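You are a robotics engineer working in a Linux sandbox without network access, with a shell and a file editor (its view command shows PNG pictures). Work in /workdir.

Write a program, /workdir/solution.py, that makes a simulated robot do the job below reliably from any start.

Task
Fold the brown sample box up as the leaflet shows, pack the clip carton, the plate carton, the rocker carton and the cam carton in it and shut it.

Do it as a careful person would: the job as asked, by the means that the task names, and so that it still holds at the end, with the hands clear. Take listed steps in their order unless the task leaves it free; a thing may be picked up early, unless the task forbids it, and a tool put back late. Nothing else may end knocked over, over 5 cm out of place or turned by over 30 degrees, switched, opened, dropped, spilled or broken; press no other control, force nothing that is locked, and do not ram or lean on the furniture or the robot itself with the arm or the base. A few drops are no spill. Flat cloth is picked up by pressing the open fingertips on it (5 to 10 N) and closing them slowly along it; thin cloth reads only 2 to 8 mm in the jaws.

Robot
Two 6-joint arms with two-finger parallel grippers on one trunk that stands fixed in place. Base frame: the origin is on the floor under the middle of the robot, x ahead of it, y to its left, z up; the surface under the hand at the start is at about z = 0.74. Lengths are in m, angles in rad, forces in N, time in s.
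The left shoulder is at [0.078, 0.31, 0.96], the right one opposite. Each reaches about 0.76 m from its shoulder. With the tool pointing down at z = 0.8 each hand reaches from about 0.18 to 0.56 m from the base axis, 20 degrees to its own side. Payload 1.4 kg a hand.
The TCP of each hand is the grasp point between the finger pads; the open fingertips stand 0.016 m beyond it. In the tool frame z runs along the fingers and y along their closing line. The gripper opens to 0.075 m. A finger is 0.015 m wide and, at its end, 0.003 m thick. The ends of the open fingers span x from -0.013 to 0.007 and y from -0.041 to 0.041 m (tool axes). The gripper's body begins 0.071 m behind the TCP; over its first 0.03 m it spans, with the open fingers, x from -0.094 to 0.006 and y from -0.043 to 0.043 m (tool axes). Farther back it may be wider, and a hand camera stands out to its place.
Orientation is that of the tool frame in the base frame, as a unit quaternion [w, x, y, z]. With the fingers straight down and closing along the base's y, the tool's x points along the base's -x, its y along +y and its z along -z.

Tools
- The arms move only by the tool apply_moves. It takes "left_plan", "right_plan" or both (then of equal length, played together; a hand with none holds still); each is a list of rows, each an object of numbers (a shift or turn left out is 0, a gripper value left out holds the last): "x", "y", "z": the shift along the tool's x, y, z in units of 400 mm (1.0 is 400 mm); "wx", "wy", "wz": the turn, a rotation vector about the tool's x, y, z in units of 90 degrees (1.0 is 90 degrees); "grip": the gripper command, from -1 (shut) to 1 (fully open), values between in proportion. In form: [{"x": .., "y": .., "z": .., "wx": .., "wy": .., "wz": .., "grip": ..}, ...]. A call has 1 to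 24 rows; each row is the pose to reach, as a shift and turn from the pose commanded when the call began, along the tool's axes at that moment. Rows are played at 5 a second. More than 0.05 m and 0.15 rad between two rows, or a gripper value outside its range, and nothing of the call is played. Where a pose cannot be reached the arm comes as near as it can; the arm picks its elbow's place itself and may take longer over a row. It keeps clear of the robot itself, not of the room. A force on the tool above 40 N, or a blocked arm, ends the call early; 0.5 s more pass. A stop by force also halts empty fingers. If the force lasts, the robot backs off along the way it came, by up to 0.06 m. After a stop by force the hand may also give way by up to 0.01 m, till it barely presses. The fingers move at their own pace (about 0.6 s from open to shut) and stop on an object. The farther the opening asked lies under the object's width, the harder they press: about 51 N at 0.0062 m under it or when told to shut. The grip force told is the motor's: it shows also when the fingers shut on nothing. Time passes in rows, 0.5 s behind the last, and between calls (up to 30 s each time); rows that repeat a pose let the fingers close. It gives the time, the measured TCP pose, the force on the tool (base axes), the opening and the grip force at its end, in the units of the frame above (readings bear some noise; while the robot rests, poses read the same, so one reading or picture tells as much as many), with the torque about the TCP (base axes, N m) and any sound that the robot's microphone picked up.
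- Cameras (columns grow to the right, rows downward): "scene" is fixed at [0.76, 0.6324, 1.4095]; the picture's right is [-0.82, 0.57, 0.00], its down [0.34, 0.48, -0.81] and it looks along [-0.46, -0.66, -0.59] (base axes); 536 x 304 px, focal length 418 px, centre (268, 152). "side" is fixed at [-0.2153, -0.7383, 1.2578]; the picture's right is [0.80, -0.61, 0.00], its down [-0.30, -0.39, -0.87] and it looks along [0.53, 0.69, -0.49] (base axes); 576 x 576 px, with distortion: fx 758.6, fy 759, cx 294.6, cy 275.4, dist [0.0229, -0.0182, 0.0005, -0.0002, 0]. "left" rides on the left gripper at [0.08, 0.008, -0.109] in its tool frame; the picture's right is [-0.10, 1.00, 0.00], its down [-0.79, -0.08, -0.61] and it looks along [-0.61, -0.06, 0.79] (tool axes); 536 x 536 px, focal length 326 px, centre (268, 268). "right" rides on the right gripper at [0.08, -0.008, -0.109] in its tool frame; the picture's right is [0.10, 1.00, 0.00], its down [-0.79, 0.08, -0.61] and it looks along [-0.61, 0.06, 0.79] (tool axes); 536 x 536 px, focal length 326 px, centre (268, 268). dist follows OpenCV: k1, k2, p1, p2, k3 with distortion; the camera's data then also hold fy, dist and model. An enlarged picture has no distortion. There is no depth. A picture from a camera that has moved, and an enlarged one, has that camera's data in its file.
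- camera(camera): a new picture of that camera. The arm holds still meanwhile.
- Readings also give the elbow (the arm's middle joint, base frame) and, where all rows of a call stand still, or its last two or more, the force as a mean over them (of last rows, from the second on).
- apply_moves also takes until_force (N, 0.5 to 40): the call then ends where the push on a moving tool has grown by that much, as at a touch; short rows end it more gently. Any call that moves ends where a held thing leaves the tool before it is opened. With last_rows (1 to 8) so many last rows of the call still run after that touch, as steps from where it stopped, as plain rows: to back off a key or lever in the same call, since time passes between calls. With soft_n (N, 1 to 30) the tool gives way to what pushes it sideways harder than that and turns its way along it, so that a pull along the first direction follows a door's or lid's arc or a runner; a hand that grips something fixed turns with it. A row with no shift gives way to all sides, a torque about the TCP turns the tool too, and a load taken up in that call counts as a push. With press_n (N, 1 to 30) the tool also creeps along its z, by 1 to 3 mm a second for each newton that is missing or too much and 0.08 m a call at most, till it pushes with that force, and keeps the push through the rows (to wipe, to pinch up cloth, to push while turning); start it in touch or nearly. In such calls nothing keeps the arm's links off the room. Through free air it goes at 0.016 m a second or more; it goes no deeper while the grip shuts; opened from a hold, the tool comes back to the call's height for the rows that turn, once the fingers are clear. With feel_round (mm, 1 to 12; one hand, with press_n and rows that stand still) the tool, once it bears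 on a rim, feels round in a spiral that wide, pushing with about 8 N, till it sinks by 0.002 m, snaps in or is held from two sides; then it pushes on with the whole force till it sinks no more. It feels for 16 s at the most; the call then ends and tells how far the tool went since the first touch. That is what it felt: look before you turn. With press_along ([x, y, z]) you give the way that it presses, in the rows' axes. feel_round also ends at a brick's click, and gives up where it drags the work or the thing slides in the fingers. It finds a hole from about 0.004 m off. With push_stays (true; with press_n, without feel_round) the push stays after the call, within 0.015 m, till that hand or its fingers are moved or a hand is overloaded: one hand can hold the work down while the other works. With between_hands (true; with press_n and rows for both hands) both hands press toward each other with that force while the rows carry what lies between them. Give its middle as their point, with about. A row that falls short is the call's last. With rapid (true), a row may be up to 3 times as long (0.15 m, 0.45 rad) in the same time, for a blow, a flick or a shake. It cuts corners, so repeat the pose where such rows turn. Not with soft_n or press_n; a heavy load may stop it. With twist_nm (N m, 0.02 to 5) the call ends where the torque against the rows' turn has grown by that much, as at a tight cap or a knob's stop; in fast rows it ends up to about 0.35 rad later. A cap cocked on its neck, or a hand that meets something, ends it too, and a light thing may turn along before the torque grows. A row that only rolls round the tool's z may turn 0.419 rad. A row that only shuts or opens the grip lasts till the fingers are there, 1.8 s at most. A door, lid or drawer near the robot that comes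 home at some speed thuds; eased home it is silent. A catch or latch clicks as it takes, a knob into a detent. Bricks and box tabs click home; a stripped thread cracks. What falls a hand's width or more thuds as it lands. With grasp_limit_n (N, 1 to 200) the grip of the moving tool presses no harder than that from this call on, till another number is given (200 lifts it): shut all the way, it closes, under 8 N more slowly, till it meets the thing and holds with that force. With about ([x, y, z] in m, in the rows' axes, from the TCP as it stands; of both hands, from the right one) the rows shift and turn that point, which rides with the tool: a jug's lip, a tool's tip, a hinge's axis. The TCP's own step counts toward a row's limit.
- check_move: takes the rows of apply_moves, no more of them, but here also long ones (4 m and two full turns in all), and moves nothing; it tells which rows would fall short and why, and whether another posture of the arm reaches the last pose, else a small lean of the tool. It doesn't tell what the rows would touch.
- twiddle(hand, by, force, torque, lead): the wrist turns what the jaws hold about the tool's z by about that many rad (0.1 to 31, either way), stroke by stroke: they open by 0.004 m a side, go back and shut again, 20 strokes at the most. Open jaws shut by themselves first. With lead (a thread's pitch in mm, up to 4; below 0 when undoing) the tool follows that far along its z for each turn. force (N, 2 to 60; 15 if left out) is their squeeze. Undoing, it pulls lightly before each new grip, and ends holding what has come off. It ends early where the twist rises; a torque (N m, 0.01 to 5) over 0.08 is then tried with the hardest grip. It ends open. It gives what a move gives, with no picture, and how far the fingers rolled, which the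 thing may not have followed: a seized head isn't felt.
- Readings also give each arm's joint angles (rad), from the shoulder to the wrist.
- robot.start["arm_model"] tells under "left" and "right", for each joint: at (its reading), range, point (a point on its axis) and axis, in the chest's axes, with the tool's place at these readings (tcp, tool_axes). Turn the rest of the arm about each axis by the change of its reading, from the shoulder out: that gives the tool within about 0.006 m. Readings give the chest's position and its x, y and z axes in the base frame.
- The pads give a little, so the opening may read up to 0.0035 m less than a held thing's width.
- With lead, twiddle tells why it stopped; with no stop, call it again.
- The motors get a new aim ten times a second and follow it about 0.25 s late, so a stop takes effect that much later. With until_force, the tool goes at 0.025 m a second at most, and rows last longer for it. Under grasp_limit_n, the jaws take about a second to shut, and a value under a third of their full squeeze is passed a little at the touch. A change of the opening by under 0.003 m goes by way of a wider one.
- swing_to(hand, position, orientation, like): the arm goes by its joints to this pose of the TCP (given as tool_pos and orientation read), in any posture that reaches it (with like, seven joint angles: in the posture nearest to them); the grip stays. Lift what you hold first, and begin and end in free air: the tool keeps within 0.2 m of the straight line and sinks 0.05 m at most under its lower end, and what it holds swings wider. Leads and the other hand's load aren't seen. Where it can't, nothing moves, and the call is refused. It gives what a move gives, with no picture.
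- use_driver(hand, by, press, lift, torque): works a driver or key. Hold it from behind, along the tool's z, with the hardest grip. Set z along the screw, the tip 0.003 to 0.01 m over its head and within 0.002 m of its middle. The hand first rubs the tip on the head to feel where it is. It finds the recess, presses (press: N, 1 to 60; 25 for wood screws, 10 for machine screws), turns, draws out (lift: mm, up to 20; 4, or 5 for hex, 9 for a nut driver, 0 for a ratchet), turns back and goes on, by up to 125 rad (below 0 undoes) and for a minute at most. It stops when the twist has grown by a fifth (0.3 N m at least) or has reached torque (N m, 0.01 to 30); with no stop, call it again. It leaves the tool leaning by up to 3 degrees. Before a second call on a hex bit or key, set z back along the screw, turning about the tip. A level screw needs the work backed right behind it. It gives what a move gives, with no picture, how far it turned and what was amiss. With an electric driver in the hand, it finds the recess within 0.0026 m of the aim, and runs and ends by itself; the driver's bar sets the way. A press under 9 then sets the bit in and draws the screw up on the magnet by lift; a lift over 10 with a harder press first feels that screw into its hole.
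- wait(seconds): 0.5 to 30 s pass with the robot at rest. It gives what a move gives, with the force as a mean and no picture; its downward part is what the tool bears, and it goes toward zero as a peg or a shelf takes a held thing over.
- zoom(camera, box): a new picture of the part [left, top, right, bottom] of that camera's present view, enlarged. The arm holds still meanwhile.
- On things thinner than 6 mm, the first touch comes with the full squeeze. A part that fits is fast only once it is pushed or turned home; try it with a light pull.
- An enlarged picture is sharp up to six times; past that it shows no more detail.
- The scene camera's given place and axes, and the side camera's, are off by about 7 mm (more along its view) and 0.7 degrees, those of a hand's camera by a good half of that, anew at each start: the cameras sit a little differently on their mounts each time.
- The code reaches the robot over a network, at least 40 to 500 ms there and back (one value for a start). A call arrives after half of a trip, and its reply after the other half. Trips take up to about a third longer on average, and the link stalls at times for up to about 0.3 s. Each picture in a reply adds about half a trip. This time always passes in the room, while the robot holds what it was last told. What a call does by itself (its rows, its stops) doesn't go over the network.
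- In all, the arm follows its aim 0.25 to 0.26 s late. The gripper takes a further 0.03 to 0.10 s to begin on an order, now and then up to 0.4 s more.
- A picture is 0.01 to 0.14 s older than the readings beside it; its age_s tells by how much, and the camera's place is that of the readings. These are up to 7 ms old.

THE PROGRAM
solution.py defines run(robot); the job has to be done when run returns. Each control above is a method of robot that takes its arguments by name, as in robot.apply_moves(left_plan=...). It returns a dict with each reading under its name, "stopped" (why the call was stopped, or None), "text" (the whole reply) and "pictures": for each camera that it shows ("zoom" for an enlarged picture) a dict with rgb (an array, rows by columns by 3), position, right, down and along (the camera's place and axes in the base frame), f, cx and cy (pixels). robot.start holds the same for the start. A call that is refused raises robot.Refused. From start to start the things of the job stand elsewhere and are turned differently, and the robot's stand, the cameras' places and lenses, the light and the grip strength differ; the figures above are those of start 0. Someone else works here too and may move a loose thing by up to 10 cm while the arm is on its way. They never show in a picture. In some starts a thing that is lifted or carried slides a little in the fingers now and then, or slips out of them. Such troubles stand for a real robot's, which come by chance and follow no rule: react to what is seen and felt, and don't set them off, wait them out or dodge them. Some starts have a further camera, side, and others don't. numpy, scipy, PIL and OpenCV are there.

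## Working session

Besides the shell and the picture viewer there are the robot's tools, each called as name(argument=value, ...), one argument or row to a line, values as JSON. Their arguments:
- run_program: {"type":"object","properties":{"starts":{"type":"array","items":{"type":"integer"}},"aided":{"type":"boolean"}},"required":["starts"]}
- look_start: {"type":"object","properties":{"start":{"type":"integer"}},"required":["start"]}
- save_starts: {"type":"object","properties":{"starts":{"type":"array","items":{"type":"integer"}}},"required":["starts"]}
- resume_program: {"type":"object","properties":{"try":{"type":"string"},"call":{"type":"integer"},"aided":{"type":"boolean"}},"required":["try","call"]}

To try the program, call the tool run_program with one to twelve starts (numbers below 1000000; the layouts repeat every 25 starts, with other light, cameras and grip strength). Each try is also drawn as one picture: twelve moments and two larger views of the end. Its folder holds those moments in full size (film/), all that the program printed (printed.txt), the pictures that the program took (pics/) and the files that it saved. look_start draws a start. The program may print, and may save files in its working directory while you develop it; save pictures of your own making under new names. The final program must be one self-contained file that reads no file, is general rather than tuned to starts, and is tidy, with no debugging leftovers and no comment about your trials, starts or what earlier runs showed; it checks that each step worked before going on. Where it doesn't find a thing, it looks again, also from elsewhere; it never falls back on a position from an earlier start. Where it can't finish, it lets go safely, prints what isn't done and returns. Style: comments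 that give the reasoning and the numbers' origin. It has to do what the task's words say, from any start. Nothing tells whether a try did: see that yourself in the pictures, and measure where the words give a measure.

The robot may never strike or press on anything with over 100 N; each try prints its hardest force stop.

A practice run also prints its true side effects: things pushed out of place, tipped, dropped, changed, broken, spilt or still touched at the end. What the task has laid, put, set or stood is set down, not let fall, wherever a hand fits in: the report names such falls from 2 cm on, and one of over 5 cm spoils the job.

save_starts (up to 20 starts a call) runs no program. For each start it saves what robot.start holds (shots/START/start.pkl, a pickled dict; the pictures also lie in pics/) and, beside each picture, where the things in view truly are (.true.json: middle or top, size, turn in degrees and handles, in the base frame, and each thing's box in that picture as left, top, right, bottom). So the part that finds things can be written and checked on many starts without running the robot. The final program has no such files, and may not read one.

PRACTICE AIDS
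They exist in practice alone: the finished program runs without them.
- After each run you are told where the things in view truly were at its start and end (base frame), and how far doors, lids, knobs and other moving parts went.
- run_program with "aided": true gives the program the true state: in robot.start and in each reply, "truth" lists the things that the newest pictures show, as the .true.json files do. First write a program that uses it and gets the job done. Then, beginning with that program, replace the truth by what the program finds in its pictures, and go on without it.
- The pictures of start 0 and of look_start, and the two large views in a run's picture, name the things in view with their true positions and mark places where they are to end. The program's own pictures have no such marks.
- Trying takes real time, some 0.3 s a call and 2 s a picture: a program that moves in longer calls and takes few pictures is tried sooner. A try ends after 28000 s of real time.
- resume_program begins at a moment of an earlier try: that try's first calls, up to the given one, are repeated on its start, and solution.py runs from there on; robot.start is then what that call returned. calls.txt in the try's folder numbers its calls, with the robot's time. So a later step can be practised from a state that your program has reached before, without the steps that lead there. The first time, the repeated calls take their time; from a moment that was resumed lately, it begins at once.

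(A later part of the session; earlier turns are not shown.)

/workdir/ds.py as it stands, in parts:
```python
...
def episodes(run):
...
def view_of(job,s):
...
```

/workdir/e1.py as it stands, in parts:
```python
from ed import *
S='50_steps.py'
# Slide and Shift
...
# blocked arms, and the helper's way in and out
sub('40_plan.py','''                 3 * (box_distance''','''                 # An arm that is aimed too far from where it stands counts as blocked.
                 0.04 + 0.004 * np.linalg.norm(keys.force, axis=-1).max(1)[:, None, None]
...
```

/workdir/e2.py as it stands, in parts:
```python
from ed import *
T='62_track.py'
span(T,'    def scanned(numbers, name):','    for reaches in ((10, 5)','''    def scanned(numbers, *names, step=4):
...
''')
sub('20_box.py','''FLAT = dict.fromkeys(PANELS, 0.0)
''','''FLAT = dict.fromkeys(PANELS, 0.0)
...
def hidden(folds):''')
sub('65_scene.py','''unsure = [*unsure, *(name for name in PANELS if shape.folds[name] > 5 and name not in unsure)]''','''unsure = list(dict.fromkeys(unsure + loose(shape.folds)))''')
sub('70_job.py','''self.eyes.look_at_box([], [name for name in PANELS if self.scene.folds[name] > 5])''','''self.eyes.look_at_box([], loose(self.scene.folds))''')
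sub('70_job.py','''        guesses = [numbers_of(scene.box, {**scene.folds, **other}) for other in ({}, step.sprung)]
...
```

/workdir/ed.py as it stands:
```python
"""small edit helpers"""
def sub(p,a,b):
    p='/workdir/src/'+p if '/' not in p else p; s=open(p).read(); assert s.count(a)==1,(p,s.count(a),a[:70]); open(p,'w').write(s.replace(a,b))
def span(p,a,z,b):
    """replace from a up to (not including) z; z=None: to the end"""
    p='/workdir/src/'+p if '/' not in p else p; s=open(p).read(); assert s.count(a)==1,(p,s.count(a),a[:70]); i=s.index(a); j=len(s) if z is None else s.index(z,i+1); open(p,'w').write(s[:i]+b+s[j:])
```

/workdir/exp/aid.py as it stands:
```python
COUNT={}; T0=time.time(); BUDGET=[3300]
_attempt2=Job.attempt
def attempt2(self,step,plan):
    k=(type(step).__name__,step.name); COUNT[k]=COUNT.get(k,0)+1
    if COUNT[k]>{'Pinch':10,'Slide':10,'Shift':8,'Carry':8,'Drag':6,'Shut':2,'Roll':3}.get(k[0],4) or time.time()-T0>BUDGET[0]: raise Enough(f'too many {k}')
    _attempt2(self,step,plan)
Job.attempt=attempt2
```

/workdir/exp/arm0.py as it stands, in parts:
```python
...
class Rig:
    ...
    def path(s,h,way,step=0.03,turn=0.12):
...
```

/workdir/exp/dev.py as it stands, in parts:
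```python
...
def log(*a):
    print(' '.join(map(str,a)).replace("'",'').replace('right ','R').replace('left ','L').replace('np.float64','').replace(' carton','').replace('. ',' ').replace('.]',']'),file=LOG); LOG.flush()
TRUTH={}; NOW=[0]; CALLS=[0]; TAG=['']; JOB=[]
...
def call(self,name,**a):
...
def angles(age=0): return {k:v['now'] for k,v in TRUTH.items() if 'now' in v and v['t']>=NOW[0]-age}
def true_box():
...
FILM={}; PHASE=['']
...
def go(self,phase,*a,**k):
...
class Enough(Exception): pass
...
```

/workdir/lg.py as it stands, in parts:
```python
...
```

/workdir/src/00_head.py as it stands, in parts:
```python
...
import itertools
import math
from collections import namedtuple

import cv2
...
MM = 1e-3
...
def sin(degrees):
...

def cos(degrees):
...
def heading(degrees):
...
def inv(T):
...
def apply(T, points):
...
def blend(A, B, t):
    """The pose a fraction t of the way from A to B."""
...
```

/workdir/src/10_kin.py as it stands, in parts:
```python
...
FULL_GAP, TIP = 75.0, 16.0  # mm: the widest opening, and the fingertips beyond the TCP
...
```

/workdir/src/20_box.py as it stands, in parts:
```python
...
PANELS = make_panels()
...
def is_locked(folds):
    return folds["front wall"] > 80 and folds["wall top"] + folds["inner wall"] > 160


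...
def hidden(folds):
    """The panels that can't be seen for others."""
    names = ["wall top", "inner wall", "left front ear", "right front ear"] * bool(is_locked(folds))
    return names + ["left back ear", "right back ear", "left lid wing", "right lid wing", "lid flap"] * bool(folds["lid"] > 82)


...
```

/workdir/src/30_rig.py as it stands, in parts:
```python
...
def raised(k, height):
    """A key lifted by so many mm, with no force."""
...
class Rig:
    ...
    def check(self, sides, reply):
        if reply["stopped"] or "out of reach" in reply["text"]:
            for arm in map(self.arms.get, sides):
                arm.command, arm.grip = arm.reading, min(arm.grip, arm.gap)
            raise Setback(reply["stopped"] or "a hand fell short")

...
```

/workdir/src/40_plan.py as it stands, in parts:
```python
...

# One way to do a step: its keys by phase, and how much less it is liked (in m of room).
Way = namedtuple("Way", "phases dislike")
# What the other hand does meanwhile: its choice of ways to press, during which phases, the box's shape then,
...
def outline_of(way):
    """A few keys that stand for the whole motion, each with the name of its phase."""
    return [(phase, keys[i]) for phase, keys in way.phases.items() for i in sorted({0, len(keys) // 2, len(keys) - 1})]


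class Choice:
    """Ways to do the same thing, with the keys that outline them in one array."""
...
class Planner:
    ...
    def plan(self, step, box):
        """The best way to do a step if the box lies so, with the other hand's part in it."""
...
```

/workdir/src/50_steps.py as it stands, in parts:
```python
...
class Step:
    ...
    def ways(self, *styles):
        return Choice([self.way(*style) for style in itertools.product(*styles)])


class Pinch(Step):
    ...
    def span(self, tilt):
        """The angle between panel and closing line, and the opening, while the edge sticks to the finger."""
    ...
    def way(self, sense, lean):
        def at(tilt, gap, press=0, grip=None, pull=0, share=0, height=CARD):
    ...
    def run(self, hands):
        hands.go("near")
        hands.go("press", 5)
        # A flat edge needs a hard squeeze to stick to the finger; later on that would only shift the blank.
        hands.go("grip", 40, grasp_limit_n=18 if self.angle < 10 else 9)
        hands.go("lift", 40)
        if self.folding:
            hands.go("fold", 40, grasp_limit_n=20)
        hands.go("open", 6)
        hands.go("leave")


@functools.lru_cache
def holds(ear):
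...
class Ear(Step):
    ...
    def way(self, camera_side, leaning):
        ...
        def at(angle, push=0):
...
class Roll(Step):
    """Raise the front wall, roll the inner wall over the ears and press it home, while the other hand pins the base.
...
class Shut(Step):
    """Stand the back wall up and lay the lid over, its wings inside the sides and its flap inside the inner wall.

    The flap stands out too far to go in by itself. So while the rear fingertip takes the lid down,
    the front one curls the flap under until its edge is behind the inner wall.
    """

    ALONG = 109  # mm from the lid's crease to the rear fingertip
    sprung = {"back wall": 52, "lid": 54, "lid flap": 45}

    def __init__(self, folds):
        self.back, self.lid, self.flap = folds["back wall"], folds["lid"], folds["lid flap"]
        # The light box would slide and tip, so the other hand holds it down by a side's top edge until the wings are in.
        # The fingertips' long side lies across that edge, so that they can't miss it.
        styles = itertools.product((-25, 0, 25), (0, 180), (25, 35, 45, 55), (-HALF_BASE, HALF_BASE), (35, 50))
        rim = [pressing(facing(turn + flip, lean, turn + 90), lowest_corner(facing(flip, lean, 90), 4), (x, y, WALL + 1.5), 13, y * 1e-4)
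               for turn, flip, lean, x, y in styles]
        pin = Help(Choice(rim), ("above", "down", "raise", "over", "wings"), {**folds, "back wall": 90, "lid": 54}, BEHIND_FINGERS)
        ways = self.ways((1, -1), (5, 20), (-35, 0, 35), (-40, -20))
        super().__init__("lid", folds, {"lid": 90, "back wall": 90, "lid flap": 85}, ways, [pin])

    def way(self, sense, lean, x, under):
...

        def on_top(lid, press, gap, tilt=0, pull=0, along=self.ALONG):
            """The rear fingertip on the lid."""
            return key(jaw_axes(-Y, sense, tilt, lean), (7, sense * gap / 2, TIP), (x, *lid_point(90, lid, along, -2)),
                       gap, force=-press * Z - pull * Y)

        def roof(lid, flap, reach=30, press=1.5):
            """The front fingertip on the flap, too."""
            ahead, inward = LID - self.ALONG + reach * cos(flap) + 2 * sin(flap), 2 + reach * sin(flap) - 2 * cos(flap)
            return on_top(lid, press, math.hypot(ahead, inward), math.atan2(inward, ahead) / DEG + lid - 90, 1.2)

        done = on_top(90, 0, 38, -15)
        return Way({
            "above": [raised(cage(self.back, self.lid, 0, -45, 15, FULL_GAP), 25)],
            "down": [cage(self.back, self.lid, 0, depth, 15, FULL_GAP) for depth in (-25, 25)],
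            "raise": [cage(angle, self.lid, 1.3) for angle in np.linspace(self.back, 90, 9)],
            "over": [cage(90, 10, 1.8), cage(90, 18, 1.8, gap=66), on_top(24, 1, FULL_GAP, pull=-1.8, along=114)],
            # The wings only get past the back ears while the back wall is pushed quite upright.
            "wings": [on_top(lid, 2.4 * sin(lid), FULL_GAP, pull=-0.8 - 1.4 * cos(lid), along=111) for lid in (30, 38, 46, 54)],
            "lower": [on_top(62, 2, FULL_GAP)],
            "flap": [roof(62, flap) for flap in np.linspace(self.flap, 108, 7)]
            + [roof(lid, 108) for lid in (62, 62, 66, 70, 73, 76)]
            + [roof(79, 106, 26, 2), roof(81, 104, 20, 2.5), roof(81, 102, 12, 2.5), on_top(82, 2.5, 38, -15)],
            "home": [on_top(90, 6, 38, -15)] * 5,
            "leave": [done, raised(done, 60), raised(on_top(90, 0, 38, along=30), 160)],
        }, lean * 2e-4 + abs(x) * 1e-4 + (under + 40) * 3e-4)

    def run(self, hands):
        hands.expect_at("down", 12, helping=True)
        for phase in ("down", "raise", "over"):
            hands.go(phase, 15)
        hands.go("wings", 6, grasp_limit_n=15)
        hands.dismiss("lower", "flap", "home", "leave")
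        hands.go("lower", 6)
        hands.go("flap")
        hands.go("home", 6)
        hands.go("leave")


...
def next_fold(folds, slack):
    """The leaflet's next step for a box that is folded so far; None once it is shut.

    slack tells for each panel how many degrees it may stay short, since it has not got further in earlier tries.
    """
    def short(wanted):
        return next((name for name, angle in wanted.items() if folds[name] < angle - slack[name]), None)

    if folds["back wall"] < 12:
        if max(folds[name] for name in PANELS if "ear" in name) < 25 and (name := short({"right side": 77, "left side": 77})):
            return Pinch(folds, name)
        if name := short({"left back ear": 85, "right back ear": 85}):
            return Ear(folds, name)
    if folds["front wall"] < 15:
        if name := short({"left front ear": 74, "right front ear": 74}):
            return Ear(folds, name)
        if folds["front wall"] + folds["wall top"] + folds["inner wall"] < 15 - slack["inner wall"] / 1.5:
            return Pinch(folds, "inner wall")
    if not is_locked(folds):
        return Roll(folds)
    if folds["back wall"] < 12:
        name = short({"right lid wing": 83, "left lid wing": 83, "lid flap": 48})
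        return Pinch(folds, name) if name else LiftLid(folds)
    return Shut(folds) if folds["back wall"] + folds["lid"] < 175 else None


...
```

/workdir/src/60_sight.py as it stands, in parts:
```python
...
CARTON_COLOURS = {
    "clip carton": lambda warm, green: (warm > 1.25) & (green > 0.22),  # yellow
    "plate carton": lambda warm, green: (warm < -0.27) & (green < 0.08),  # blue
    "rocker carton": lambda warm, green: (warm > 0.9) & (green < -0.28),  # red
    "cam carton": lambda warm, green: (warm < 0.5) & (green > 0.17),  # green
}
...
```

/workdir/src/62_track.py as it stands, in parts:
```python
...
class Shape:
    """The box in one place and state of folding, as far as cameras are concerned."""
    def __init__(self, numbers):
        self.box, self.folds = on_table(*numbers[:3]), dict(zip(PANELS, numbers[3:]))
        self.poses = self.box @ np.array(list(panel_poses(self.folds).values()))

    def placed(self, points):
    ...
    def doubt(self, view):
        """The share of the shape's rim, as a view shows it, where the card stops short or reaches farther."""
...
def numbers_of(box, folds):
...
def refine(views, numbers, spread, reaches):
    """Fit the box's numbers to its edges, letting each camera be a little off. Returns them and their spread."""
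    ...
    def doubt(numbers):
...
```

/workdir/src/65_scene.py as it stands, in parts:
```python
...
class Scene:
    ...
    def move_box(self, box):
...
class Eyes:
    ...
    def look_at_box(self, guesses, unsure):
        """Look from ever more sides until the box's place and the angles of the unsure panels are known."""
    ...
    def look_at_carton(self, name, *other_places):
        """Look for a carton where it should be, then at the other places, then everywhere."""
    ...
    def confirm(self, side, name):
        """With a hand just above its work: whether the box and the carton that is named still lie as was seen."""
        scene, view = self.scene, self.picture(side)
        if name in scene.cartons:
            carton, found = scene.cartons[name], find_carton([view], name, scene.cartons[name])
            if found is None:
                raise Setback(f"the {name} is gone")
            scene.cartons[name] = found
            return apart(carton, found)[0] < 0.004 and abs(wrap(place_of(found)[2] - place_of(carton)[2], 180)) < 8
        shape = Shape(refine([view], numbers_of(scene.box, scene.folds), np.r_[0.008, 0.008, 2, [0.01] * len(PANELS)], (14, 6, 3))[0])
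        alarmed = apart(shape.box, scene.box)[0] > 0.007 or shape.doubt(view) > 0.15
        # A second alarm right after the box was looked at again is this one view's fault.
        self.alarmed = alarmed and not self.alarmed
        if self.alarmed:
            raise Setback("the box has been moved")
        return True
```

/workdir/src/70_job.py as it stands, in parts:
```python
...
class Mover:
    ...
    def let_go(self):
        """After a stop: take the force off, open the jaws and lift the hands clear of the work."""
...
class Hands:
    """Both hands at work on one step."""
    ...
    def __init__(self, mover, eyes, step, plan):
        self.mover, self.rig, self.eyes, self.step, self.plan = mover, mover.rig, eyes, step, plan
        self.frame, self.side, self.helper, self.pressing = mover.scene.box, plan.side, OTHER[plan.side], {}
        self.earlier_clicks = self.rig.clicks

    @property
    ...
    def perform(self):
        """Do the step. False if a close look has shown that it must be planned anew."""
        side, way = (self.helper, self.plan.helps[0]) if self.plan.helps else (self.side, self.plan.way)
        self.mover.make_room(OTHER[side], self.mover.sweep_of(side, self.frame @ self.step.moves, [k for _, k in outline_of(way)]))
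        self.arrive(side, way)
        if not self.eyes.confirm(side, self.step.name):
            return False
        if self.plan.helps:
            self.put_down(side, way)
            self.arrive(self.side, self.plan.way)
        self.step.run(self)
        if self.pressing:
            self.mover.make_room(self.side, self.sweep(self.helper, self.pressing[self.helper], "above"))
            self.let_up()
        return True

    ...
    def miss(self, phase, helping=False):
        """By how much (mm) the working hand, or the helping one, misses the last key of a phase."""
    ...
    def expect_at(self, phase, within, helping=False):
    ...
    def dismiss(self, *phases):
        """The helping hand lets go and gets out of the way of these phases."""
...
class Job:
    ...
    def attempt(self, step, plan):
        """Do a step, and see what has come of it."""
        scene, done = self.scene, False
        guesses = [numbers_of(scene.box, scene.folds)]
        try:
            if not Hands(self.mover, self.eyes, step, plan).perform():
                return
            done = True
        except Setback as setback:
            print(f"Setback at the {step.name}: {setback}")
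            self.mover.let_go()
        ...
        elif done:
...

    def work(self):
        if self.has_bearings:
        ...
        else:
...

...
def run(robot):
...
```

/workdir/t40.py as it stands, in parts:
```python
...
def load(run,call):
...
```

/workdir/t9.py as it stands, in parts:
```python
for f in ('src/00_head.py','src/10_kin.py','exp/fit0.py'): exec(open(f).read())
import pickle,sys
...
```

resume_program(
  try="059_start102",
  call=384,
  aided=true,
)

```text
start 102: the program ran to its end; ended at 1071 s after 125 calls; force stops 0; side effects: none; picture: runs/061_start102/film.png
truly, at the start (base frame, m): brown sample box middle [0.364, -0.184, 0.741], turned 180.0 degrees; clip carton middle [0.63, 0.226, 0.75], turned 122.0 degrees; brown sample box inside top [0.364, -0.186, 0.743], turned 180.0 degrees; plate carton middle [0.537, 0.124, 0.75], turned -75.0 degrees; rocker carton middle [0.395, 0.051, 0.75], turned -22.0 degrees; cam carton middle [0.465, 0.154, 0.75], turned -69.0 degrees; module grid middle [0.37, 0.58, 0.744], turned -89.0 degrees; cap nut middle [0.365, 0.41, 0.748], turned -90.0 degrees; lamp lens middle [0.43, 0.41, 0.746], turned -90.0 degrees; brown sample box right front ear middle [0.266, -0.082, 0.741], turned to -0.0 degrees (shut 90.0, open 0.0); back box middle [0.485, 0.58, 0.774], turned -90.0 degrees; brown sample box right side middle [0.265, -0.183, 0.741], turned to -0.0 degrees (shut 90.0, open 0.0); brown sample box front wall middle [0.365, -0.085, 0.741], turned to -0.0 degrees (shut 90.0, open 0.0); brown sample box wall top middle [0.365, -0.059, 0.741], turned to -0.0 degrees (shut 90.0, open 0.0); cap nut middle [0.365, 0.35, 0.748], turned -90.0 degrees; brown sample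 box inner wall middle [0.365, -0.033, 0.741], turned to 0.0 degrees (shut 90.0, open 0.0)
truly, at the end (base frame, m): brown sample box middle [0.404, -0.141, 0.741], turned 179.0 degrees; clip carton middle [0.63, 0.226, 0.75], turned 122.0 degrees; brown sample box inside top [0.404, -0.143, 0.743], turned 179.0 degrees; plate carton middle [0.537, 0.124, 0.75], turned -75.0 degrees; rocker carton middle [0.373, 0.22, 0.75], turned 0.0 degrees; cam carton middle [0.465, 0.154, 0.75], turned -69.0 degrees; brown sample box right lid wing middle [0.312, -0.336, 0.742], turned to 0.1 degrees (shut 90.0, open 0.0); brown sample box lid middle [0.401, -0.334, 0.742], turned to -0.1 degrees (shut 90.0, open 0.0); brown sample box lid flap middle [0.4, -0.424, 0.742], turned to 0.0 degrees (shut 90.0, open 0.0); lamp lens middle [0.43, 0.41, 0.746], turned -90.0 degrees; brown sample box right back ear middle [0.351, -0.213, 0.764], turned to 92.4 degrees (shut 90.0, open 0.0); brown sample box back wall middle [0.403, -0.241, 0.742], turned to 0.1 degrees (shut 90.0, open 0.0); brown sample box left lid wing middle [0.49, -0.338, 0.742], turned to 0.1 degrees (shut 90.0, open 0.0); brown sample box left back ear middle [0.454, -0.214, 0.764], turned to 91.6 degrees (shut 90.0, open 0.0); brown sample box right side middle [0.327, -0.14, 0.764], turned to 89.1 degrees (shut 90.0, open 0.0); module grid middle [0.37, 0.58, 0.744], turned -89.0 degrees
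truly, parts that move: brown sample box right front ear turns from 90 (shut) to 0 (open) degrees: -0 at the start, -2.3 to 172 on the way, 89.6 at the end; brown sample box right side turns from 90 (shut) to 0 (open) degrees: -0 at the start, -0 to 131.4 on the way, 89.1 at the end; brown sample box front wall turns from 90 (shut) to 0 (open) degrees: -0 at the start, -0.2 to 91.5 on the way, 89.4 at the end; brown sample box wall top turns from 90 (shut) to 0 (open) degrees: -0 at the start, -0 to 87.4 on the way, 84.9 at the end; brown sample box inner wall turns from 90 (shut) to 0 (open) degrees: 0 at the start, 0 to 124.7 on the way, 94.1 at the end; brown sample box lid flap turns from 90 (shut) to 0 (open) degrees: 0 at the start, 0 to 0 on the way, 0 at the end; brown sample box right lid wing turns from 90 (shut) to 0 (open) degrees: 0 at the start, 0 to 0.1 on the way, 0.1 at the end; brown sample box left front ear turns from 90 (shut) to 0 (open) degrees: -0 at the start, -0 to 169 on the way, 89.6 at the end
Setback at the front wall: the box has been moved
Setback at the front wall: a hand fell short
Setback at the front wall: the fingers did not get to their place (over)
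Setback: the front wall is out of reach wherever the box lies
Setback: the front wall is out of reach wherever the box lies
Setback: the front wall is out of reach wherever the box lies
Setback: the front wall is out of reach wherever the box lies
Setback: the front wall is out of reach wherever the box lies
Setback: the front wall is out of reach wherever the box lies
Not done: the clip carton is not packed; the plate carton is not packed; the rocker carton is not packed; the cam carton is not packed; the front wall is not folded home; the right lid wing is not folded home; the left lid wing is not folded home; the lid flap is not folded home; the back wall is not folded home; the lid is not folded home
```

```bash
cd /workdir; ls runs | tail -2; python3 lg.py '06[01]*' . "^(?!.*(held|look))" | cut -c1-170 | head -50
```

```text
060_start107
061_start102
===== runs/060_start107
box 413,-74,-5 {clip: 382,-50,-5, plate: 443,-53,172, rocker: 444,-106,-7, cam: 378,-97,-8}
#750 Shut lid r25 cam 167 lean 44>-120 x-14 | cam 180 lean 55>90 x76 
  SETBACK approach the box has been moved
  => 413,-78,-5 {back wall: 15, lid: 4, lid flap: 48} TRUE {back wall: 21, lid: -1, lid flap: 56}
#759 Shut lid r24 cam 167 lean 44>-120 x-49 | cam 180 lean 55>90 x76 
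    down: err 2,-1,4 gap 75/75 sq 0 F 1,0,1 
    raise: err -1,1,0 gap 60/60 sq 0 F -1,-2,0 {Lside: 89, lid: 9, wall top: 78, inner wall: 101, front wall: 90} box 0,4,0
    over: err 1,4,1 gap 74/75 sq 1 F -2,-2,2 {lid: 22} box 0,4,0
    wings: err -1,5,-1 gap 74/75 sq 1 F -1,-2,1 {lid: 53} box 0,4,0
    lower: err -1,-2,0 gap 74/75 sq 0 F -1,-2,1 
  NOTE Rhand out of reach, approached as far as the arm can: row 13 (row 13: joint 4 at its end (1 is at the shoulder); short by 0.004 m and 0.035 rad)
  SETBACK flap a hand fell short
  => 415,-97,-4 {back wall: 47, lid: 43, lid flap: 58, Lback ear: 91, Llid wing: 94}
GAVE UP too many (Shut, lid)
end 1353s real 64s calls 789
===== runs/061_start102
box 425,-124,-2 {clip: 633,223,120, rocker: 379,218,-2, cam: 469,151,112, plate: 538,126,102}
#387 Roll front wall l7 cam -163 lean 44>133 x-49 | cam -136 lean 18>-60 x3 cam 130 lean 0>-180 x62 
  SETBACK approach the box has been moved
  => 423,-124,-2 {front wall: -3, inner wall: 8} TRUE {inner wall: 18, wall top: 5}
#395 Roll front wall l7 cam -167 lean 37>142 x-49 | cam -136 lean 18>-60 x3 cam 130 lean 0>-180 x62 
    down: err 1,-1,2 gap 8/3 sq 0 F 0,0,0 
    raise: err 4,-7,8 gap 74/75 sq 0 F -2,2,-1 {Rback ear: 92, inner wall: 34, wall top: 14, front wall: 78, Lside: 76} box 2,-3,1
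    over: err 4,1,6 gap 50/50 sq 1 F -2,2,4 {Rfront ear: 97, inner wall: 51, wall top: 18, front wall: 92, Lfront ear: 95} box 2,-3,1
    tuck: err 4,3,5 gap 50/50 sq 1 F 0,0,7 {Rfront ear: 94, inner wall: 79, Lfront ear: 93, Lside: 79} box 2,-3,1
    close: err 3,0,7 gap 39/37 sq 6 F -2,1,7 
    push: err 4,-2,10 gap 30/27 sq 20 F -1,3,9 
    shut: err 4,-4,12 gap 19/12 sq 45 F -2,4,13 {Rfront ear: 90, Rside: 87, inner wall: 125, wall top: 46, Lfront ear: 90, Lside: 87} box 2,-4,1
    push: err -7,8,-18 gap 24/27 sq 0 F 0,0,1 
    shut: err -7,0,-7 gap 12/12 sq 47 F -4,8,6 {inner wall: 122, back wall: 3, wall top: 57} box 2,-4,1
  NOTE Rhand out of reach, approached as far as the arm can: row 15 (row 15: the arm would meet the other arm; short by 0.006 m and 0.017 rad)
  NOTE heard: click, click
  SETBACK held a hand fell short
  NOTE Lhand out of reach, approached as far as the arm can: row 1 (row 1: the arm would meet the other arm; short by 0.007 m and 0.035 rad)
  NOTE Lhand out of reach, approached as far as the arm can: row 1 (row 1: the arm would meet the other arm; short by 0.01 m and 0.0 rad)
  NOTE Lhand out of reach, approached as far as the arm can: row 1 (row 1: the arm would meet the other arm; short by 0.011 m and 0.0 rad)
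  NOTE Lhand out of reach, approached as far as the arm can: row 1 (row 1: the arm would meet the other arm; short by 0.011 m and 0.0 rad)
  NOTE Rhand out of reach, approached as far as the arm can: row 2 (row 2: joint 4 at its end (1 is at the shoulder); short by 0.006 m and 0.0 rad)
  => 407,-143,-1 {front wall: 89, wall top: 94, inner wall: 33, Lside: 91, Lfront ear: 86, Rside: 89, Rfront ear: 85} TRUE {Rfront ear: 90, inner wall: 93, wall top: 86}
#465 Roll front wall l16 cam -163 lean 44>133 x-49 | cam -137 lean 32>-60 x6 cam 130 lean 0>-180 x62 
    down: err 1,-2,2 gap 75/75 sq 0 F -1,0,2 
    raise: err 0,-1,4 gap 75/75 sq 1 F -1,5,3 {Rside: 89, inner wall: 94, back wall: 0, wall top: 86, Lside: 89} 
    over: err -14,18,-26 gap 51/50 sq 0 F -2,3,1 {front wall: 89} 
  SETBACK over the fingers did not get to their place (over)
  => 407,-144,-1 {front wall: 92, wall top: 3, Rfront ear: 91} TRUE {inner wall: 94, wall top: 85}
WORK the front wall is out of reach wherever the box lies
WORK the front wall is out of reach wherever the box lies
WORK the front wall is out of reach wherever the box lies
WORK the front wall is out of reach wherever the box lies
```

```bash
cd /workdir && grep -n "JOINT_LOW" src/10_kin.py | head -2 | cut -c1-200; grep -n "JOINT_HIGH =" src/10_kin.py | cut -c1-200; grep -B22 "joint 4 at its end" runs/060_start107/texts.txt | grep -E "right_joint|joint 4" | cut -c1-300; python3 - <<'E'
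import pickle
s=pickle.load(open('/workdir/shots/7/start.pkl','rb')); print([j['range'] for j in s['arm_model']['right']['joints']] if 'joints' in s['arm_model']['right'] else str(s['arm_model']['right'])[:600])
E
cat ds.py | cut -c1-220; cat t36.py | cut -c1-240
```

```text
8:JOINT_LOW = np.array([-2.583, -1.536, 0.035, -1.536, -1.536, -2.059])
78:    return np.minimum(np.minimum(q - JOINT_LOW, JOINT_HIGH - q).min(-1), (q[..., 2] - FOREARM_KINK - 0.2) / 2)
9:JOINT_HIGH = np.array([2.583, 2.059, 3.054, 1.536, 1.536, 2.059])
right_joint angles: [0.846, 1.173, 0.0, 0.744, 1.536, 2.176, 0.948]
right hand out of reach, approached as far as the arm can: row 13 (row 13: joint 4 at its end (1 is at the shoulder); short by 0.004 m and 0.035 rad)
{'at': [0.44576, 0.12025, 0.0, 1.53606, 1.48423, 1.56731, 0.44471], 'range': [[-2.58309, 3.01942], [-1.53589, 2.05949], [0.0, 0.0], [0.03491, 3.05433], [-1.53589, 1.53589], [0.03491, 3.10669], [-2.05949, 2.05949]], 'point': [[0.06, -0.3, -0.0409], [0.078, -0.2914, 0.0], [0.078, -0.2914, 0.0], [0.1066, -0.2777, 0.2621], [0.3315, -0.1703, 0.3009], [0.3672, -0.1532, 0.227], [0.3315, -0.1701, 0.1916]], 'axis': [[0.0, 0.0, 1.0], [-0.4311, 0.9023, 0.0], [0.0, 0.0, 0.0], [-0.4311, 0.9023, 0.0], [-0.4311, 0.9023, 0.0], [-0.9023, -0.4311, -0.0011], [-0.0005, 0.0035, -1.0]], 'slides': [False, False, Fal
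"""dataset of looks: for each step, the views after it with truth"""
from off import *
def true_state(truth,t,gauge,age=20):
    b=truth['']; return gauge@on_table(*b['centre'][:2],b['yaw']-180),{**FLAT,**{k:v['now'] for k,v in truth.items() if 'now' in v}}
def episodes(run):
    eps=[]; ep=None
    for r in records(run):
        if r['kind']=='start':
            class R: start=r['start']
            job=Job(R); arms=job.mover.arms
        if r['kind']=='cal':
            for h in SIDES: arms[h].set_errors(r['errors'][h])
            job.scene.ground=Ground.__new__(Ground); vars(job.scene.ground).update(r['ground'])
        if r['kind']=='step':
            if ep: ep['after']=r
            ep=dict(step=r,shots=[],confirms=[],job=job,run=run); eps.append(ep)
        if r['kind']=='shot' and ep: ep['confirms' if r['tag'].startswith('confirm') else 'shots'].append(r)
    return [e for e in eps if 'after' in e]
def view_of(job,s):
    arms=job.mover.arms
    for h,a in arms.items(): a.q,a.gap=s['read'][h]; a.reading=chain(h,a.q)[2]
    v=View(arms[s['cam']],arms[OTHER[s['cam']]],s['pic']); v.rgb=s['pic']['rgb']; v.shot=s; return v
from ds import *
import multiprocessing as mp
def many(run):
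    out=[]; cal=[r for r in records(run) if r['kind'] in('cal','shot')]; i=[r['kind'] for r in cal].index('cal'); G=pose(p=cal[i]['box'][:3,3]-true_state(cal[i-1]['truth'],0,np.eye(4))[0][:3,3]); rng=np.random.default_rng(0)
    for e in episodes(run):
        for k,s in enumerate(e['confirms']):
            if 'carton' in s['tag'] or s['truth']['']['t']<s['t']-1: continue
            v=view_of(e['job'],s); n=numbers_of(s['box'],s['folds']); tr=place_of(true_state(s['truth'],0,G)[0]); d0=Shape(n).doubt(v)
            dm=[Shape(n+np.r_[m*heading(rng.uniform(0,360))[:2],np.zeros(16)]).doubt(v) for m in(.012,.03)]
            f,left=refine([v],n,np.r_[.008,.008,2,np.full(15,.01)],(14,6,3))
            out.append((k,np.hypot(*(n[:2]-tr[:2]))*1e3,np.hypot(*(f[:2]-tr[:2]))*1e3,np.hypot(*(f[:2]-n[:2]))*1e3,abs(f[2]-n[2]),max(left[:2])*1e3,d0,Shape(f).doubt(v),*dm))
    return out
R=np.array(sum(mp.Pool(2).map(many,[os.path.basename(r) for r in sorted(glob.glob('runs/'+sys.argv[1]))],1),[]))
for k in(0,1):
  print('arrival',k,(R[:,0]==k).sum())
  for j,nm in enumerate('believed-true fit-true fit-believed yaw sigma doubt0 doubtfit doubt12 doubt30'.split()): print('  ',nm,np.percentile(R[R[:,0]==k,j+1],(2,10,50,90,98,100)))
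```

```bash
cd /workdir && cat > t36.py <<'E'
"""confirm statistics"""
from ds import *
import multiprocessing as mp
def test(v,n):
    f,left=refine([v],n,np.r_[.008,.008,2,np.full(15,.01)],(14,6,3)); return np.hypot(*(f[:2]-n[:2]))*1e3,Shape(f).doubt(v)
def many(run):
    out=[]; rng=np.random.default_rng(0)
    for e in episodes(run):
        st=e['step']; k=1 if 'carton' in st['name'] else 0
        if len(e['shots'])<=k+1 or k and not is_locked(st['folds']): continue
        s=e['shots'][k]; v=view_of(e['job'],s); n=numbers_of(s['box'],s['folds'])
        out.append((run[-3:],s['call'],st['type'],*test(v,n),*[x for m in(.015,.04) for x in test(v,n+np.r_[m*heading(rng.uniform(0,360))[:2],np.zeros(16)])]))
    return out
R=sum(mp.Pool(2).map(many,[os.path.basename(r) for a in sys.argv[1:] for r in sorted(glob.glob('runs/'+a))],1),[])
for t in sorted({r[2] for r in R}):
    A=np.array([r[3:] for r in R if r[2]==t]); print(t,len(A),'shift',np.percentile(A[:,0],(50,90,100)).round(1),'doubt',np.percentile(A[:,1],(50,90,100)).round(2),*[f'| {a},{b}: '+' '.join(f'{((A[:,j]>a)|(A[:,j+1]>b)).mean():.2f}' for j in(0,2,4)) for a,b in((7,.15),(10,.3))])
print([(r[0],r[1],round(r[3]),round(r[4],2)) for r in R if r[3]>7 or r[4]>.15])
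E
python3 t36.py '059_start10[278]' 059_start113 060_start107 061_start102 | sed 's/np.float64//g' | cut -c1-900
```

```text
Carry 12 shift [ 6.3  9.4 10.3] doubt [0.   0.03 0.05] | 7,0.15: 0.50 1.00 0.92 | 10,0.3: 0.08 0.75 0.92
Ear 17 shift [ 4.2  8.4 13.1] doubt [0.   0.01 0.04] | 7,0.15: 0.12 1.00 1.00 | 10,0.3: 0.12 0.88 0.76
LiftLid 5 shift [3.  3.3 3.3] doubt [0. 0. 0.] | 7,0.15: 0.00 1.00 1.00 | 10,0.3: 0.00 1.00 1.00
Pinch 98 shift [3.  5.  8.1] doubt [0.   0.01 0.44] | 7,0.15: 0.04 1.00 1.00 | 10,0.3: 0.02 0.95 0.95
Roll 7 shift [4.3 7.2 7.9] doubt [0.   0.02 0.05] | 7,0.15: 0.14 1.00 1.00 | 10,0.3: 0.00 1.00 1.00
Shift 3 shift [1.  1.9 2.2] doubt [0.01 0.03 0.03] | 7,0.15: 0.00 1.00 1.00 | 10,0.3: 0.00 1.00 1.00
Shut 3 shift [5.2 7.6 8.2] doubt [0.   0.03 0.03] | 7,0.15: 0.33 1.00 1.00 | 10,0.3: 0.00 1.00 1.00
Slide 7 shift [2.1 5.1 6.2] doubt [0. 0. 0.] | 7,0.15: 0.00 1.00 1.00 | 10,0.3: 0.00 1.00 1.00
[('102', 210, 8, 0.0), ('102', 232, 4, 0.41), ('102', 242, 2, 0.44), ('102', 257, 8, 0.0), ('102', 281, 11, 0.0), ('102', 290, 13, 0.0), ('107', 680, 10, 0.0), ('107', 703, 9, 0.0), ('113', 676, 7, 0.0), ('113', 698, 7, 0.0), ('113', 731, 9, 0.04), ('113', 756, 8, 0.05), ('107', 753, 8, 0.03), ('102', 390, 8, 0.0)]
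```

```bash
cd /workdir && grep -n "^import\|^from" src/00_head.py | tr '\n' ';'; cat > e3.py <<'E'
from ed import *
sub('00_head.py','import math\n','import math\nimport re\n')
sub('30_rig.py','''        if reply["stopped"] or "out of reach" in reply["text"]:
''','''        # A command that is cut short by a little only takes a little off the push.
        if reply["stopped"] or any(float(short) > 0.015 for short in re.findall(r"short by ([\\d.]+) m", reply["text"])):
''')
sub('40_plan.py','for i in sorted({0, len(keys) // 2, len(keys) - 1})]','\n            for i in sorted({*range(0, len(keys), min(4, max(len(keys) // 2, 1))), len(keys) - 1})]')
sub('40_plan.py','way.phases.items() \n','way.phases.items()\n')
sub('20_box.py','''    return folds["front wall"] > 80 and folds["wall top"] + folds["inner wall"] > 160
''','''    """A front wall that isn't locked springs back to some 50 degrees."""
    return folds["front wall"] > 80


def is_shut(folds):
    return folds["back wall"] + folds["lid"] > 174
''')
sub('20_box.py','bool(folds["lid"] > 82)','bool(is_shut(folds))')
sub('50_steps.py','''    return Shut(folds) if folds["back wall"] + folds["lid"] < 175 else None''','''    return None if is_shut(folds) else Shut(folds)''')
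sub('62_track.py','''dict(zip(PANELS, numbers[3:]))
''','''dict(zip(PANELS, numbers[3:]))
        self.folds.update(dict.fromkeys(hidden(self.folds), 90.0))
''')
sub('65_scene.py','[0] > 0.007 or','[0] > 0.011 or')
span('70_job.py','        scene, done = self.scene, False','    def work(self):','''        scene, hands, done = self.scene, Hands(self.mover, self.eyes, step, plan), False
        try:
            if not hands.perform():
                return
            done = True
        except Setback as setback:
            print(f"Setback at the {step.name}: {setback}")
            self.mover.let_go()
        guesses = []
        if step.name in scene.cartons:
            places = [scene.cartons[step.name], scene.box @ step.target]
            scene.cartons[step.name] = places[done]
            self.eyes.look_at_carton(step.name, places[not done], blend(*places, 0.5))
        elif hands.begun:
            guesses.append(numbers_of(scene.box, scene.folds))
            scene.folds.update(step.result)
            scene.move_box(scene.box @ step.moves[-1])
            if step.sprung:
                # Until a look tells better, the arms keep clear of where the card would have sprung to.
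                guesses.append(numbers_of(scene.box, scene.folds))
                scene.folds.update(step.sprung)
        if step.name in PANELS and not self.eyes.alarmed:
            self.slack[step.name] = min(self.slack[step.name] + 1.5 * step.final, 9)
            if not (done and isinstance(step, Pinch)):
                self.tried += [(step.name, i) for i, way in enumerate(step.choice.ways) if way is plan.way]
        if step.name not in CARTON_COLOURS or not done:
            self.eyes.look_at_box(guesses, list(step.result) if hands.begun else [])

''')
sub('70_job.py','        self.earlier_clicks = self.rig.clicks\n','        self.earlier_clicks, self.begun = self.rig.clicks, False\n')
sub('70_job.py','        self.step.run(self)\n','        self.begun = True\n        self.step.run(self)\n')
E
python3 e3.py; cat > exp/y.py <<'E'

_attempt3=Job.attempt
def attempt3(self,step,plan):
    if 'wing' in step.name or isinstance(step,Ear): raise Enough('next')
    _attempt3(self,step,plan)
Job.attempt=attempt3
Job.finish=lambda self: None
E
./mk.sh src/*.py exp/dev.py exp/aid.py exp/state.py exp/x.py exp/y.py
```

```text
1:import contextlib;2:import functools;3:import itertools;4:import math;5:from collections import namedtuple;7:import cv2;8:import numpy as np;9:from scipy import ndimage, optimize;10:from scipy.spatial.distance import cdist;11:from scipy.spatial.transform import Rotation;
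```

resume_program(
  try="059_start107",
  call=747,
  aided=true,
)

```text
start 107: the program ran to its end; ended at 1777 s after 227 calls; force stops 0; side effects: none; picture: runs/062_start107/film.png
truly, at the start (base frame, m): brown sample box middle [0.391, -0.185, 0.741], turned 169.0 degrees; clip carton middle [0.47, 0.06, 0.75], turned 67.0 degrees; brown sample box inside top [0.39, -0.187, 0.743], turned 169.0 degrees; plate carton middle [0.387, 0.057, 0.75], turned 42.0 degrees; rocker carton middle [0.602, 0.137, 0.75], turned -176.0 degrees; cam carton middle [0.457, 0.147, 0.75], turned -68.0 degrees; brown sample box right side middle [0.294, -0.166, 0.741], turned to -0.0 degrees (shut 90.0, open 0.0); brown sample box right front ear middle [0.314, -0.066, 0.741], turned to -0.0 degrees (shut 90.0, open 0.0); module grid middle [0.37, 0.58, 0.744], turned -89.0 degrees; cap nut middle [0.365, 0.41, 0.748], turned -90.0 degrees; brown sample box front wall middle [0.41, -0.088, 0.741], turned to -0.0 degrees (shut 90.0, open 0.0); brown sample box wall top middle [0.415, -0.063, 0.741], turned to 0.0 degrees (shut 90.0, open 0.0); lamp lens middle [0.43, 0.41, 0.746], turned -90.0 degrees; brown sample box inner wall middle [0.42, -0.038, 0.741], turned to 0.0 degrees (shut 90.0, open 0.0); back box middle [0.485, 0.58, 0.774], turned -90.0 degrees; brown sample box right back ear middle [0.274, -0.263, 0.741], turned to 0.0 degrees (shut 90.0, open 0.0)
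truly, at the end (base frame, m): brown sample box middle [0.418, 0.056, 0.741], turned 169.0 degrees; clip carton middle [0.39, 0.083, 0.753], turned 169.0 degrees; brown sample box inside top [0.418, 0.054, 0.743], turned 169.0 degrees; plate carton middle [0.451, 0.074, 0.753], turned -13.0 degrees; rocker carton middle [0.443, 0.018, 0.753], turned 168.0 degrees; cam carton middle [0.381, 0.034, 0.753], turned -12.0 degrees; brown sample box lid flap middle [0.383, -0.126, 0.894], turned to 52.8 degrees (shut 90.0, open 0.0); cap nut middle [0.365, 0.35, 0.748], turned -90.0 degrees; cap nut middle [0.365, 0.41, 0.748], turned -90.0 degrees; dimmer knob middle [0.43, 0.35, 0.747], turned -90.0 degrees; lamp lens middle [0.43, 0.41, 0.746], turned -90.0 degrees; brown sample box wall top middle [0.432, 0.128, 0.787], turned to 77.4 degrees (shut 90.0, open 0.0); brown sample box right lid wing middle [0.32, -0.071, 0.827], turned to 87.8 degrees (shut 90.0, open 0.0); brown sample box lid middle [0.389, -0.098, 0.815], turned to 44.0 degrees (shut 90.0, open 0.0); rocker middle [0.505, 0.359, 0.747], turned -94.0 degrees; rocker middle [0.505, 0.303, 0.747], turned -84.0 degrees
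truly, parts that move: brown sample box right side turns from 90 (shut) to 0 (open) degrees: -0 at the start, -0 to 90.1 on the way, 90.1 at the end; brown sample box right front ear turns from 90 (shut) to 0 (open) degrees: -0 at the start, -0 to 89.6 on the way, 89.6 at the end; brown sample box front wall turns from 90 (shut) to 0 (open) degrees: -0 at the start, -0 to 89.5 on the way, 89.5 at the end; brown sample box wall top turns from 90 (shut) to 0 (open) degrees: 0 at the start, 0 to 77.8 on the way, 77.4 at the end; brown sample box inner wall turns from 90 (shut) to 0 (open) degrees: 0 at the start, 0 to 101.5 on the way, 101.5 at the end; brown sample box right back ear turns from 90 (shut) to 0 (open) degrees: 0 at the start, 0 to 113.9 on the way, 94.1 at the end; brown sample box left back ear turns from 90 (shut) to 0 (open) degrees: 92.7 at the start, 90.2 to 94.8 on the way, 93.8 at the end; brown sample box left side turns from 90 (shut) to 0 (open) degrees: 88.7 at the start, 88.7 to 91.3 on the way, 91.1 at the end
Setback at the lid: stopped in row 6 (right hand): the held thing left the tool; the commanded pose is now the measured one
Setback: the box doesn't look as it should
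Setback: the box doesn't look as it should
Setback: the box doesn't look as it should
Setback: the box doesn't look as it should
Setback: the box doesn't look as it should
Setback: the box doesn't look as it should
```

```bash
cd /workdir; python3 lg.py '062*' . | cut -c1-170 | head -40
```

```text
===== runs/062_start107
box 413,-74,-5 {clip: 382,-50,-5, plate: 443,-53,172, rocker: 444,-106,-7, cam: 378,-97,-8}
#750 Shift box r42 cam -90 lean 1>-180 x76 | to 380,-90,0
    down: err 1,1,4 gap 32/32 sq 0 F -1,0,1 
    grip: err 0,-1,1 gap 2/3 sq 21 F 1,0,1 
    leave: err -1,-1,-6 gap 33/32 sq 0 F -5,-3,-1 
    look 2: [0.0, 0.0] [1.2 0.9 0.1] []
  => 384,-87,0 {lid flap: 54} TRUE {Rback ear: 90}
#764 Shut lid r23 cam 167 lean 44>-120 x-14 | cam 180 lean 55>90 x76 
    down: err 1,0,3 gap 75/75 sq 0 F 0,-2,1 
    raise: err -2,2,0 gap 60/60 sq 0 F -1,-1,-1 {lid: 9, wall top: 78, inner wall: 101, front wall: 90} box -1,-3,0
    over: err 1,4,1 gap 75/75 sq 0 F -2,-3,-1 {lid: 24} box -1,-3,0
    wings: err -1,5,-1 gap 75/75 sq 0 F -1,-1,0 {lid: 54} box -1,-3,0
    lower: err -2,-2,-1 gap 75/75 sq 0 F 3,3,1 
    flap: err -2,-4,-7 gap 38/38 sq 0 F 1,2,1 {lid: 85, lid flap: 45} box -1,-14,-1
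    home: err -3,-3,3 gap 38/38 sq 0 F -1,-1,7 {lid: 87, lid flap: 19} box -1,-14,-1
    leave: err -1,1,-5 gap 38/38 sq 0 F -1,1,-1 {Lback ear: 90, Rback ear: 88, lid: 50, lid flap: 41} box -1,-13,-1
    look 2: [0.0, 0.0] [0.9 1  0.1] [(57, (1.1)), (45, (0.9)), (39, (1.3))]
  => 384,-96,-1 {front wall: 95, back wall: 45, lid: 57, lid flap: 39, Lside: 94} TRUE {Lback ear: 90, Rback ear: 88, back wall: 52, lid: 50, front wall: 90}
#792 Shut lid r25 cam 179 lean 20>-173 x-49 | cam 180 lean 55>90 x76 
    down: err 0,1,2 gap 75/75 sq 0 F 0,-1,2 
    raise: err 0,0,-1 gap 61/60 sq 0 F -3,-5,-1 {lid: 72, Rlid wing: 87} box -2,-3,-1
    over: err 0,7,-1 gap 75/75 sq 0 F -1,-2,1 {lid: 60} box -2,-3,-1
    wings: err 1,-28,22 gap 75/75 sq 1 F -2,-6,11 {Lback ear: 95, Llid wing: 89} box -2,-3,-1
    lower: err 2,-3,9 gap 75/75 sq 1 F -3,-4,7 
    flap: err 3,-9,3 gap 39/38 sq 6 F 2,-2,6 {Rback ear: 94, back wall: 0, lid: 78, lid flap: 80} box 33,149,-10
    home: err 2,-10,17 gap 39/38 sq 5 F -2,-6,20 {} box 33,149,-10
  NOTE stopped in row 6 (Rhand): the held thing Lthe tool; the commanded pose is now the measured one
  SETBACK leave stopped in row 6 (Rhand): the held thing Lthe tool; the commanded pose is now the
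    look 2: [0.59, 0.11] [1.3 1.7 0.3] [(17, (3.3)), (72, (2.7)), (22, (1.6))]
    look 3: [0.59, 0.08, 0.43] [1.2 1.6 0.2] [(13, (4.2)), (75, (3.4)), (24, (1.8))]
    look 4: [0.64, 0.08, 0.08, 0.25] [1  1.5 0.2] [(40, (2.5)), (53, (2.3)), (124, (1.9))]
    look 5: [0.63, 0.08, 0.06, 0.25, 0.52] [0.9 1.4 0.2] [(44, (2.4)), (49, (2.3)), (124, (1.9))]
WORK the box doesnt look as it should
    look 2: [0.37, 0.41] [1.5 1.4 0.3] [(88, (1.2)), (15, (1.3)), (37, (3.5))]
    look 3: [0.38, 0.51, 0.26] [1  1.3 0.2] [(93, (0.9)), (30, (1.1)), (-11, (2.5))]
    look 4: [0.33, 0.52, 0.4, 0.44] [0.9 1  0.2] [(92, (0.7)), (41, (0.9)), (10, (3.5))]
    look 5: [0.3, 0.5, 0.36, 0.35, 0.4] [0.7 0.8 0.2] [(92, (0.6)), (45, (0.8)), (-6, (2.1))]
WORK the box doesnt look as it should
    look 2: [0.41, 0.46] [1.3 1.4 0.3] [(93, (0.9)), (30, (1.2)), (34, (1.5))]
```

```bash
cd /workdir && cat > e4.py <<'E'
from ed import *
S='50_steps.py'
sub('40_plan.py','''# One way to do a step: its keys by phase, and how much less it is liked (in m of room).
Way = namedtuple("Way", "phases dislike")''','''# One way to do a step: its keys by phase, how much less it is liked (in m of room), and what it was made from.
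Way = namedtuple("Way", "phases dislike style", defaults=[()])''')
sub(S,'Choice([self.way(*style) for style in','Choice([self.way(*style)._replace(style=style) for style in')
sub(S,'''    ALONG = 109  # mm from the lid's crease to the rear fingertip
''','')
sub(S,'''        self.back, self.lid, self.flap = folds["back wall"], folds["lid"], folds["lid flap"]
''','''        self.back, self.lid, self.flap = folds["back wall"], folds["lid"], folds["lid flap"]
        self.along = 112  # mm from the lid's crease to the rear fingertip
''')
sub(S,'along=self.ALONG):','along=self.along):')
sub(S,'LID - self.ALONG +','LID - self.along +')
sub(S,'along=111) for lid in (30, 38, 46, 54)]','along=109) for lid in (30, 38, 46, 54)]')
span(S,'            "flap": [roof(62','            "home": [on_top','''            # The front tip works its way up the flap, which draws the lid against the rear tip so that that one can't slip.
            "curl": [roof(62, flap, reach) for flap, reach in np.linspace((self.flap - 8, 35), (108, 26), 8)] + [roof(62, 108, 26)] * 2,
            "tuck": [roof(lid, 108, reach) for lid, reach in np.linspace((66, 25), (78, 22), 4)] + [roof(79, 108, 21, 2.5)] * 2,
            "enter": [roof(81, 104, 18, 2.5), on_top(82, 2.5, 44, 10), on_top(83, 2.5, 48, -15)],
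''')
sub(S,'"home": [on_top(90, 6, 38, -15)] * 5,','"home": [on_top(90, 6, 48, -15)] * 5,\n            "hover": [on_top(90, 0, 48, -15), on_top(80, 0, FULL_GAP, -15)] + [on_top(66, 0, FULL_GAP, -10)] * 10,')
sub(S,'''        done = on_top(90, 0, 38, -15)
''','')
sub(S,'[done, raised(done, 60), raised(on_top(90, 0, 38, along=30), 160)]','[raised(on_top(90, 0, FULL_GAP, along=along), height) for along, height in ((80, 90), (30, 160))]')
span(S,'        hands.dismiss("lower", "flap"','        hands.go("leave")\n\n\n# ----','''        hands.expect_at("wings", 14)
        self.along = 109 + hands.miss("wings") @ (0, sin(54), cos(54))
        hands.plan = hands.plan._replace(way=self.way(*hands.plan.way.style))
        hands.dismiss("lower", "curl", "tuck", "home", "leave")
        for phase in ("lower", "curl", "tuck", "enter", "home", "hover"):
            hands.go(phase, 6)
''')
E
python3 e4.py; cat > exp/x.py <<'E'

for p in 'Roll.raise Roll.over Roll.tuck Roll.shut Shut.wings Shut.lower Shut.curl Shut.tuck Shut.enter Shut.home Shut.hover'.split(): FILM[p]=('scene',(0,0,40),0.3)
def along_of(h):
    k=h.plan.way.phases['lower'][0]; a=h.rig.arms[h.side]; at=np.array([k.at[0],np.sign(k.at[1])*a.gap/2*MM,k.at[2]])
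    p=apply(inv(GAUGE[0]@true_box())@a.pose,at)/MM; return math.hypot(p[1]+76.5,p[2]-46.5)
_go2=Hands.go
def go2(self,phase,*a,**k):
    _go2(self,phase,*a,**k)
    if isinstance(self.step,Shut) and 'Shut.'+phase in FILM:
        if phase in('lower','curl','tuck','hover'): TAG[0]='own '+phase; self.rig.call('camera',camera=self.side); TAG[0]='lid'
        log(f'        along {along_of(self):.0f}/{self.step.along:.0f}',{k:round(v) for k,v in angles(1).items() if k in('lid','lid flap','back wall')})
Hands.go=go2
E
sed -i "s/'Shut':2/'Shut':1/" exp/aid.py; cat >> exp/y.py <<'E'
Job.MOST_SETBACKS=1
E
./mk.sh src/*.py exp/dev.py exp/aid.py exp/state.py exp/x.py exp/y.py
```

```text
(no output)
```

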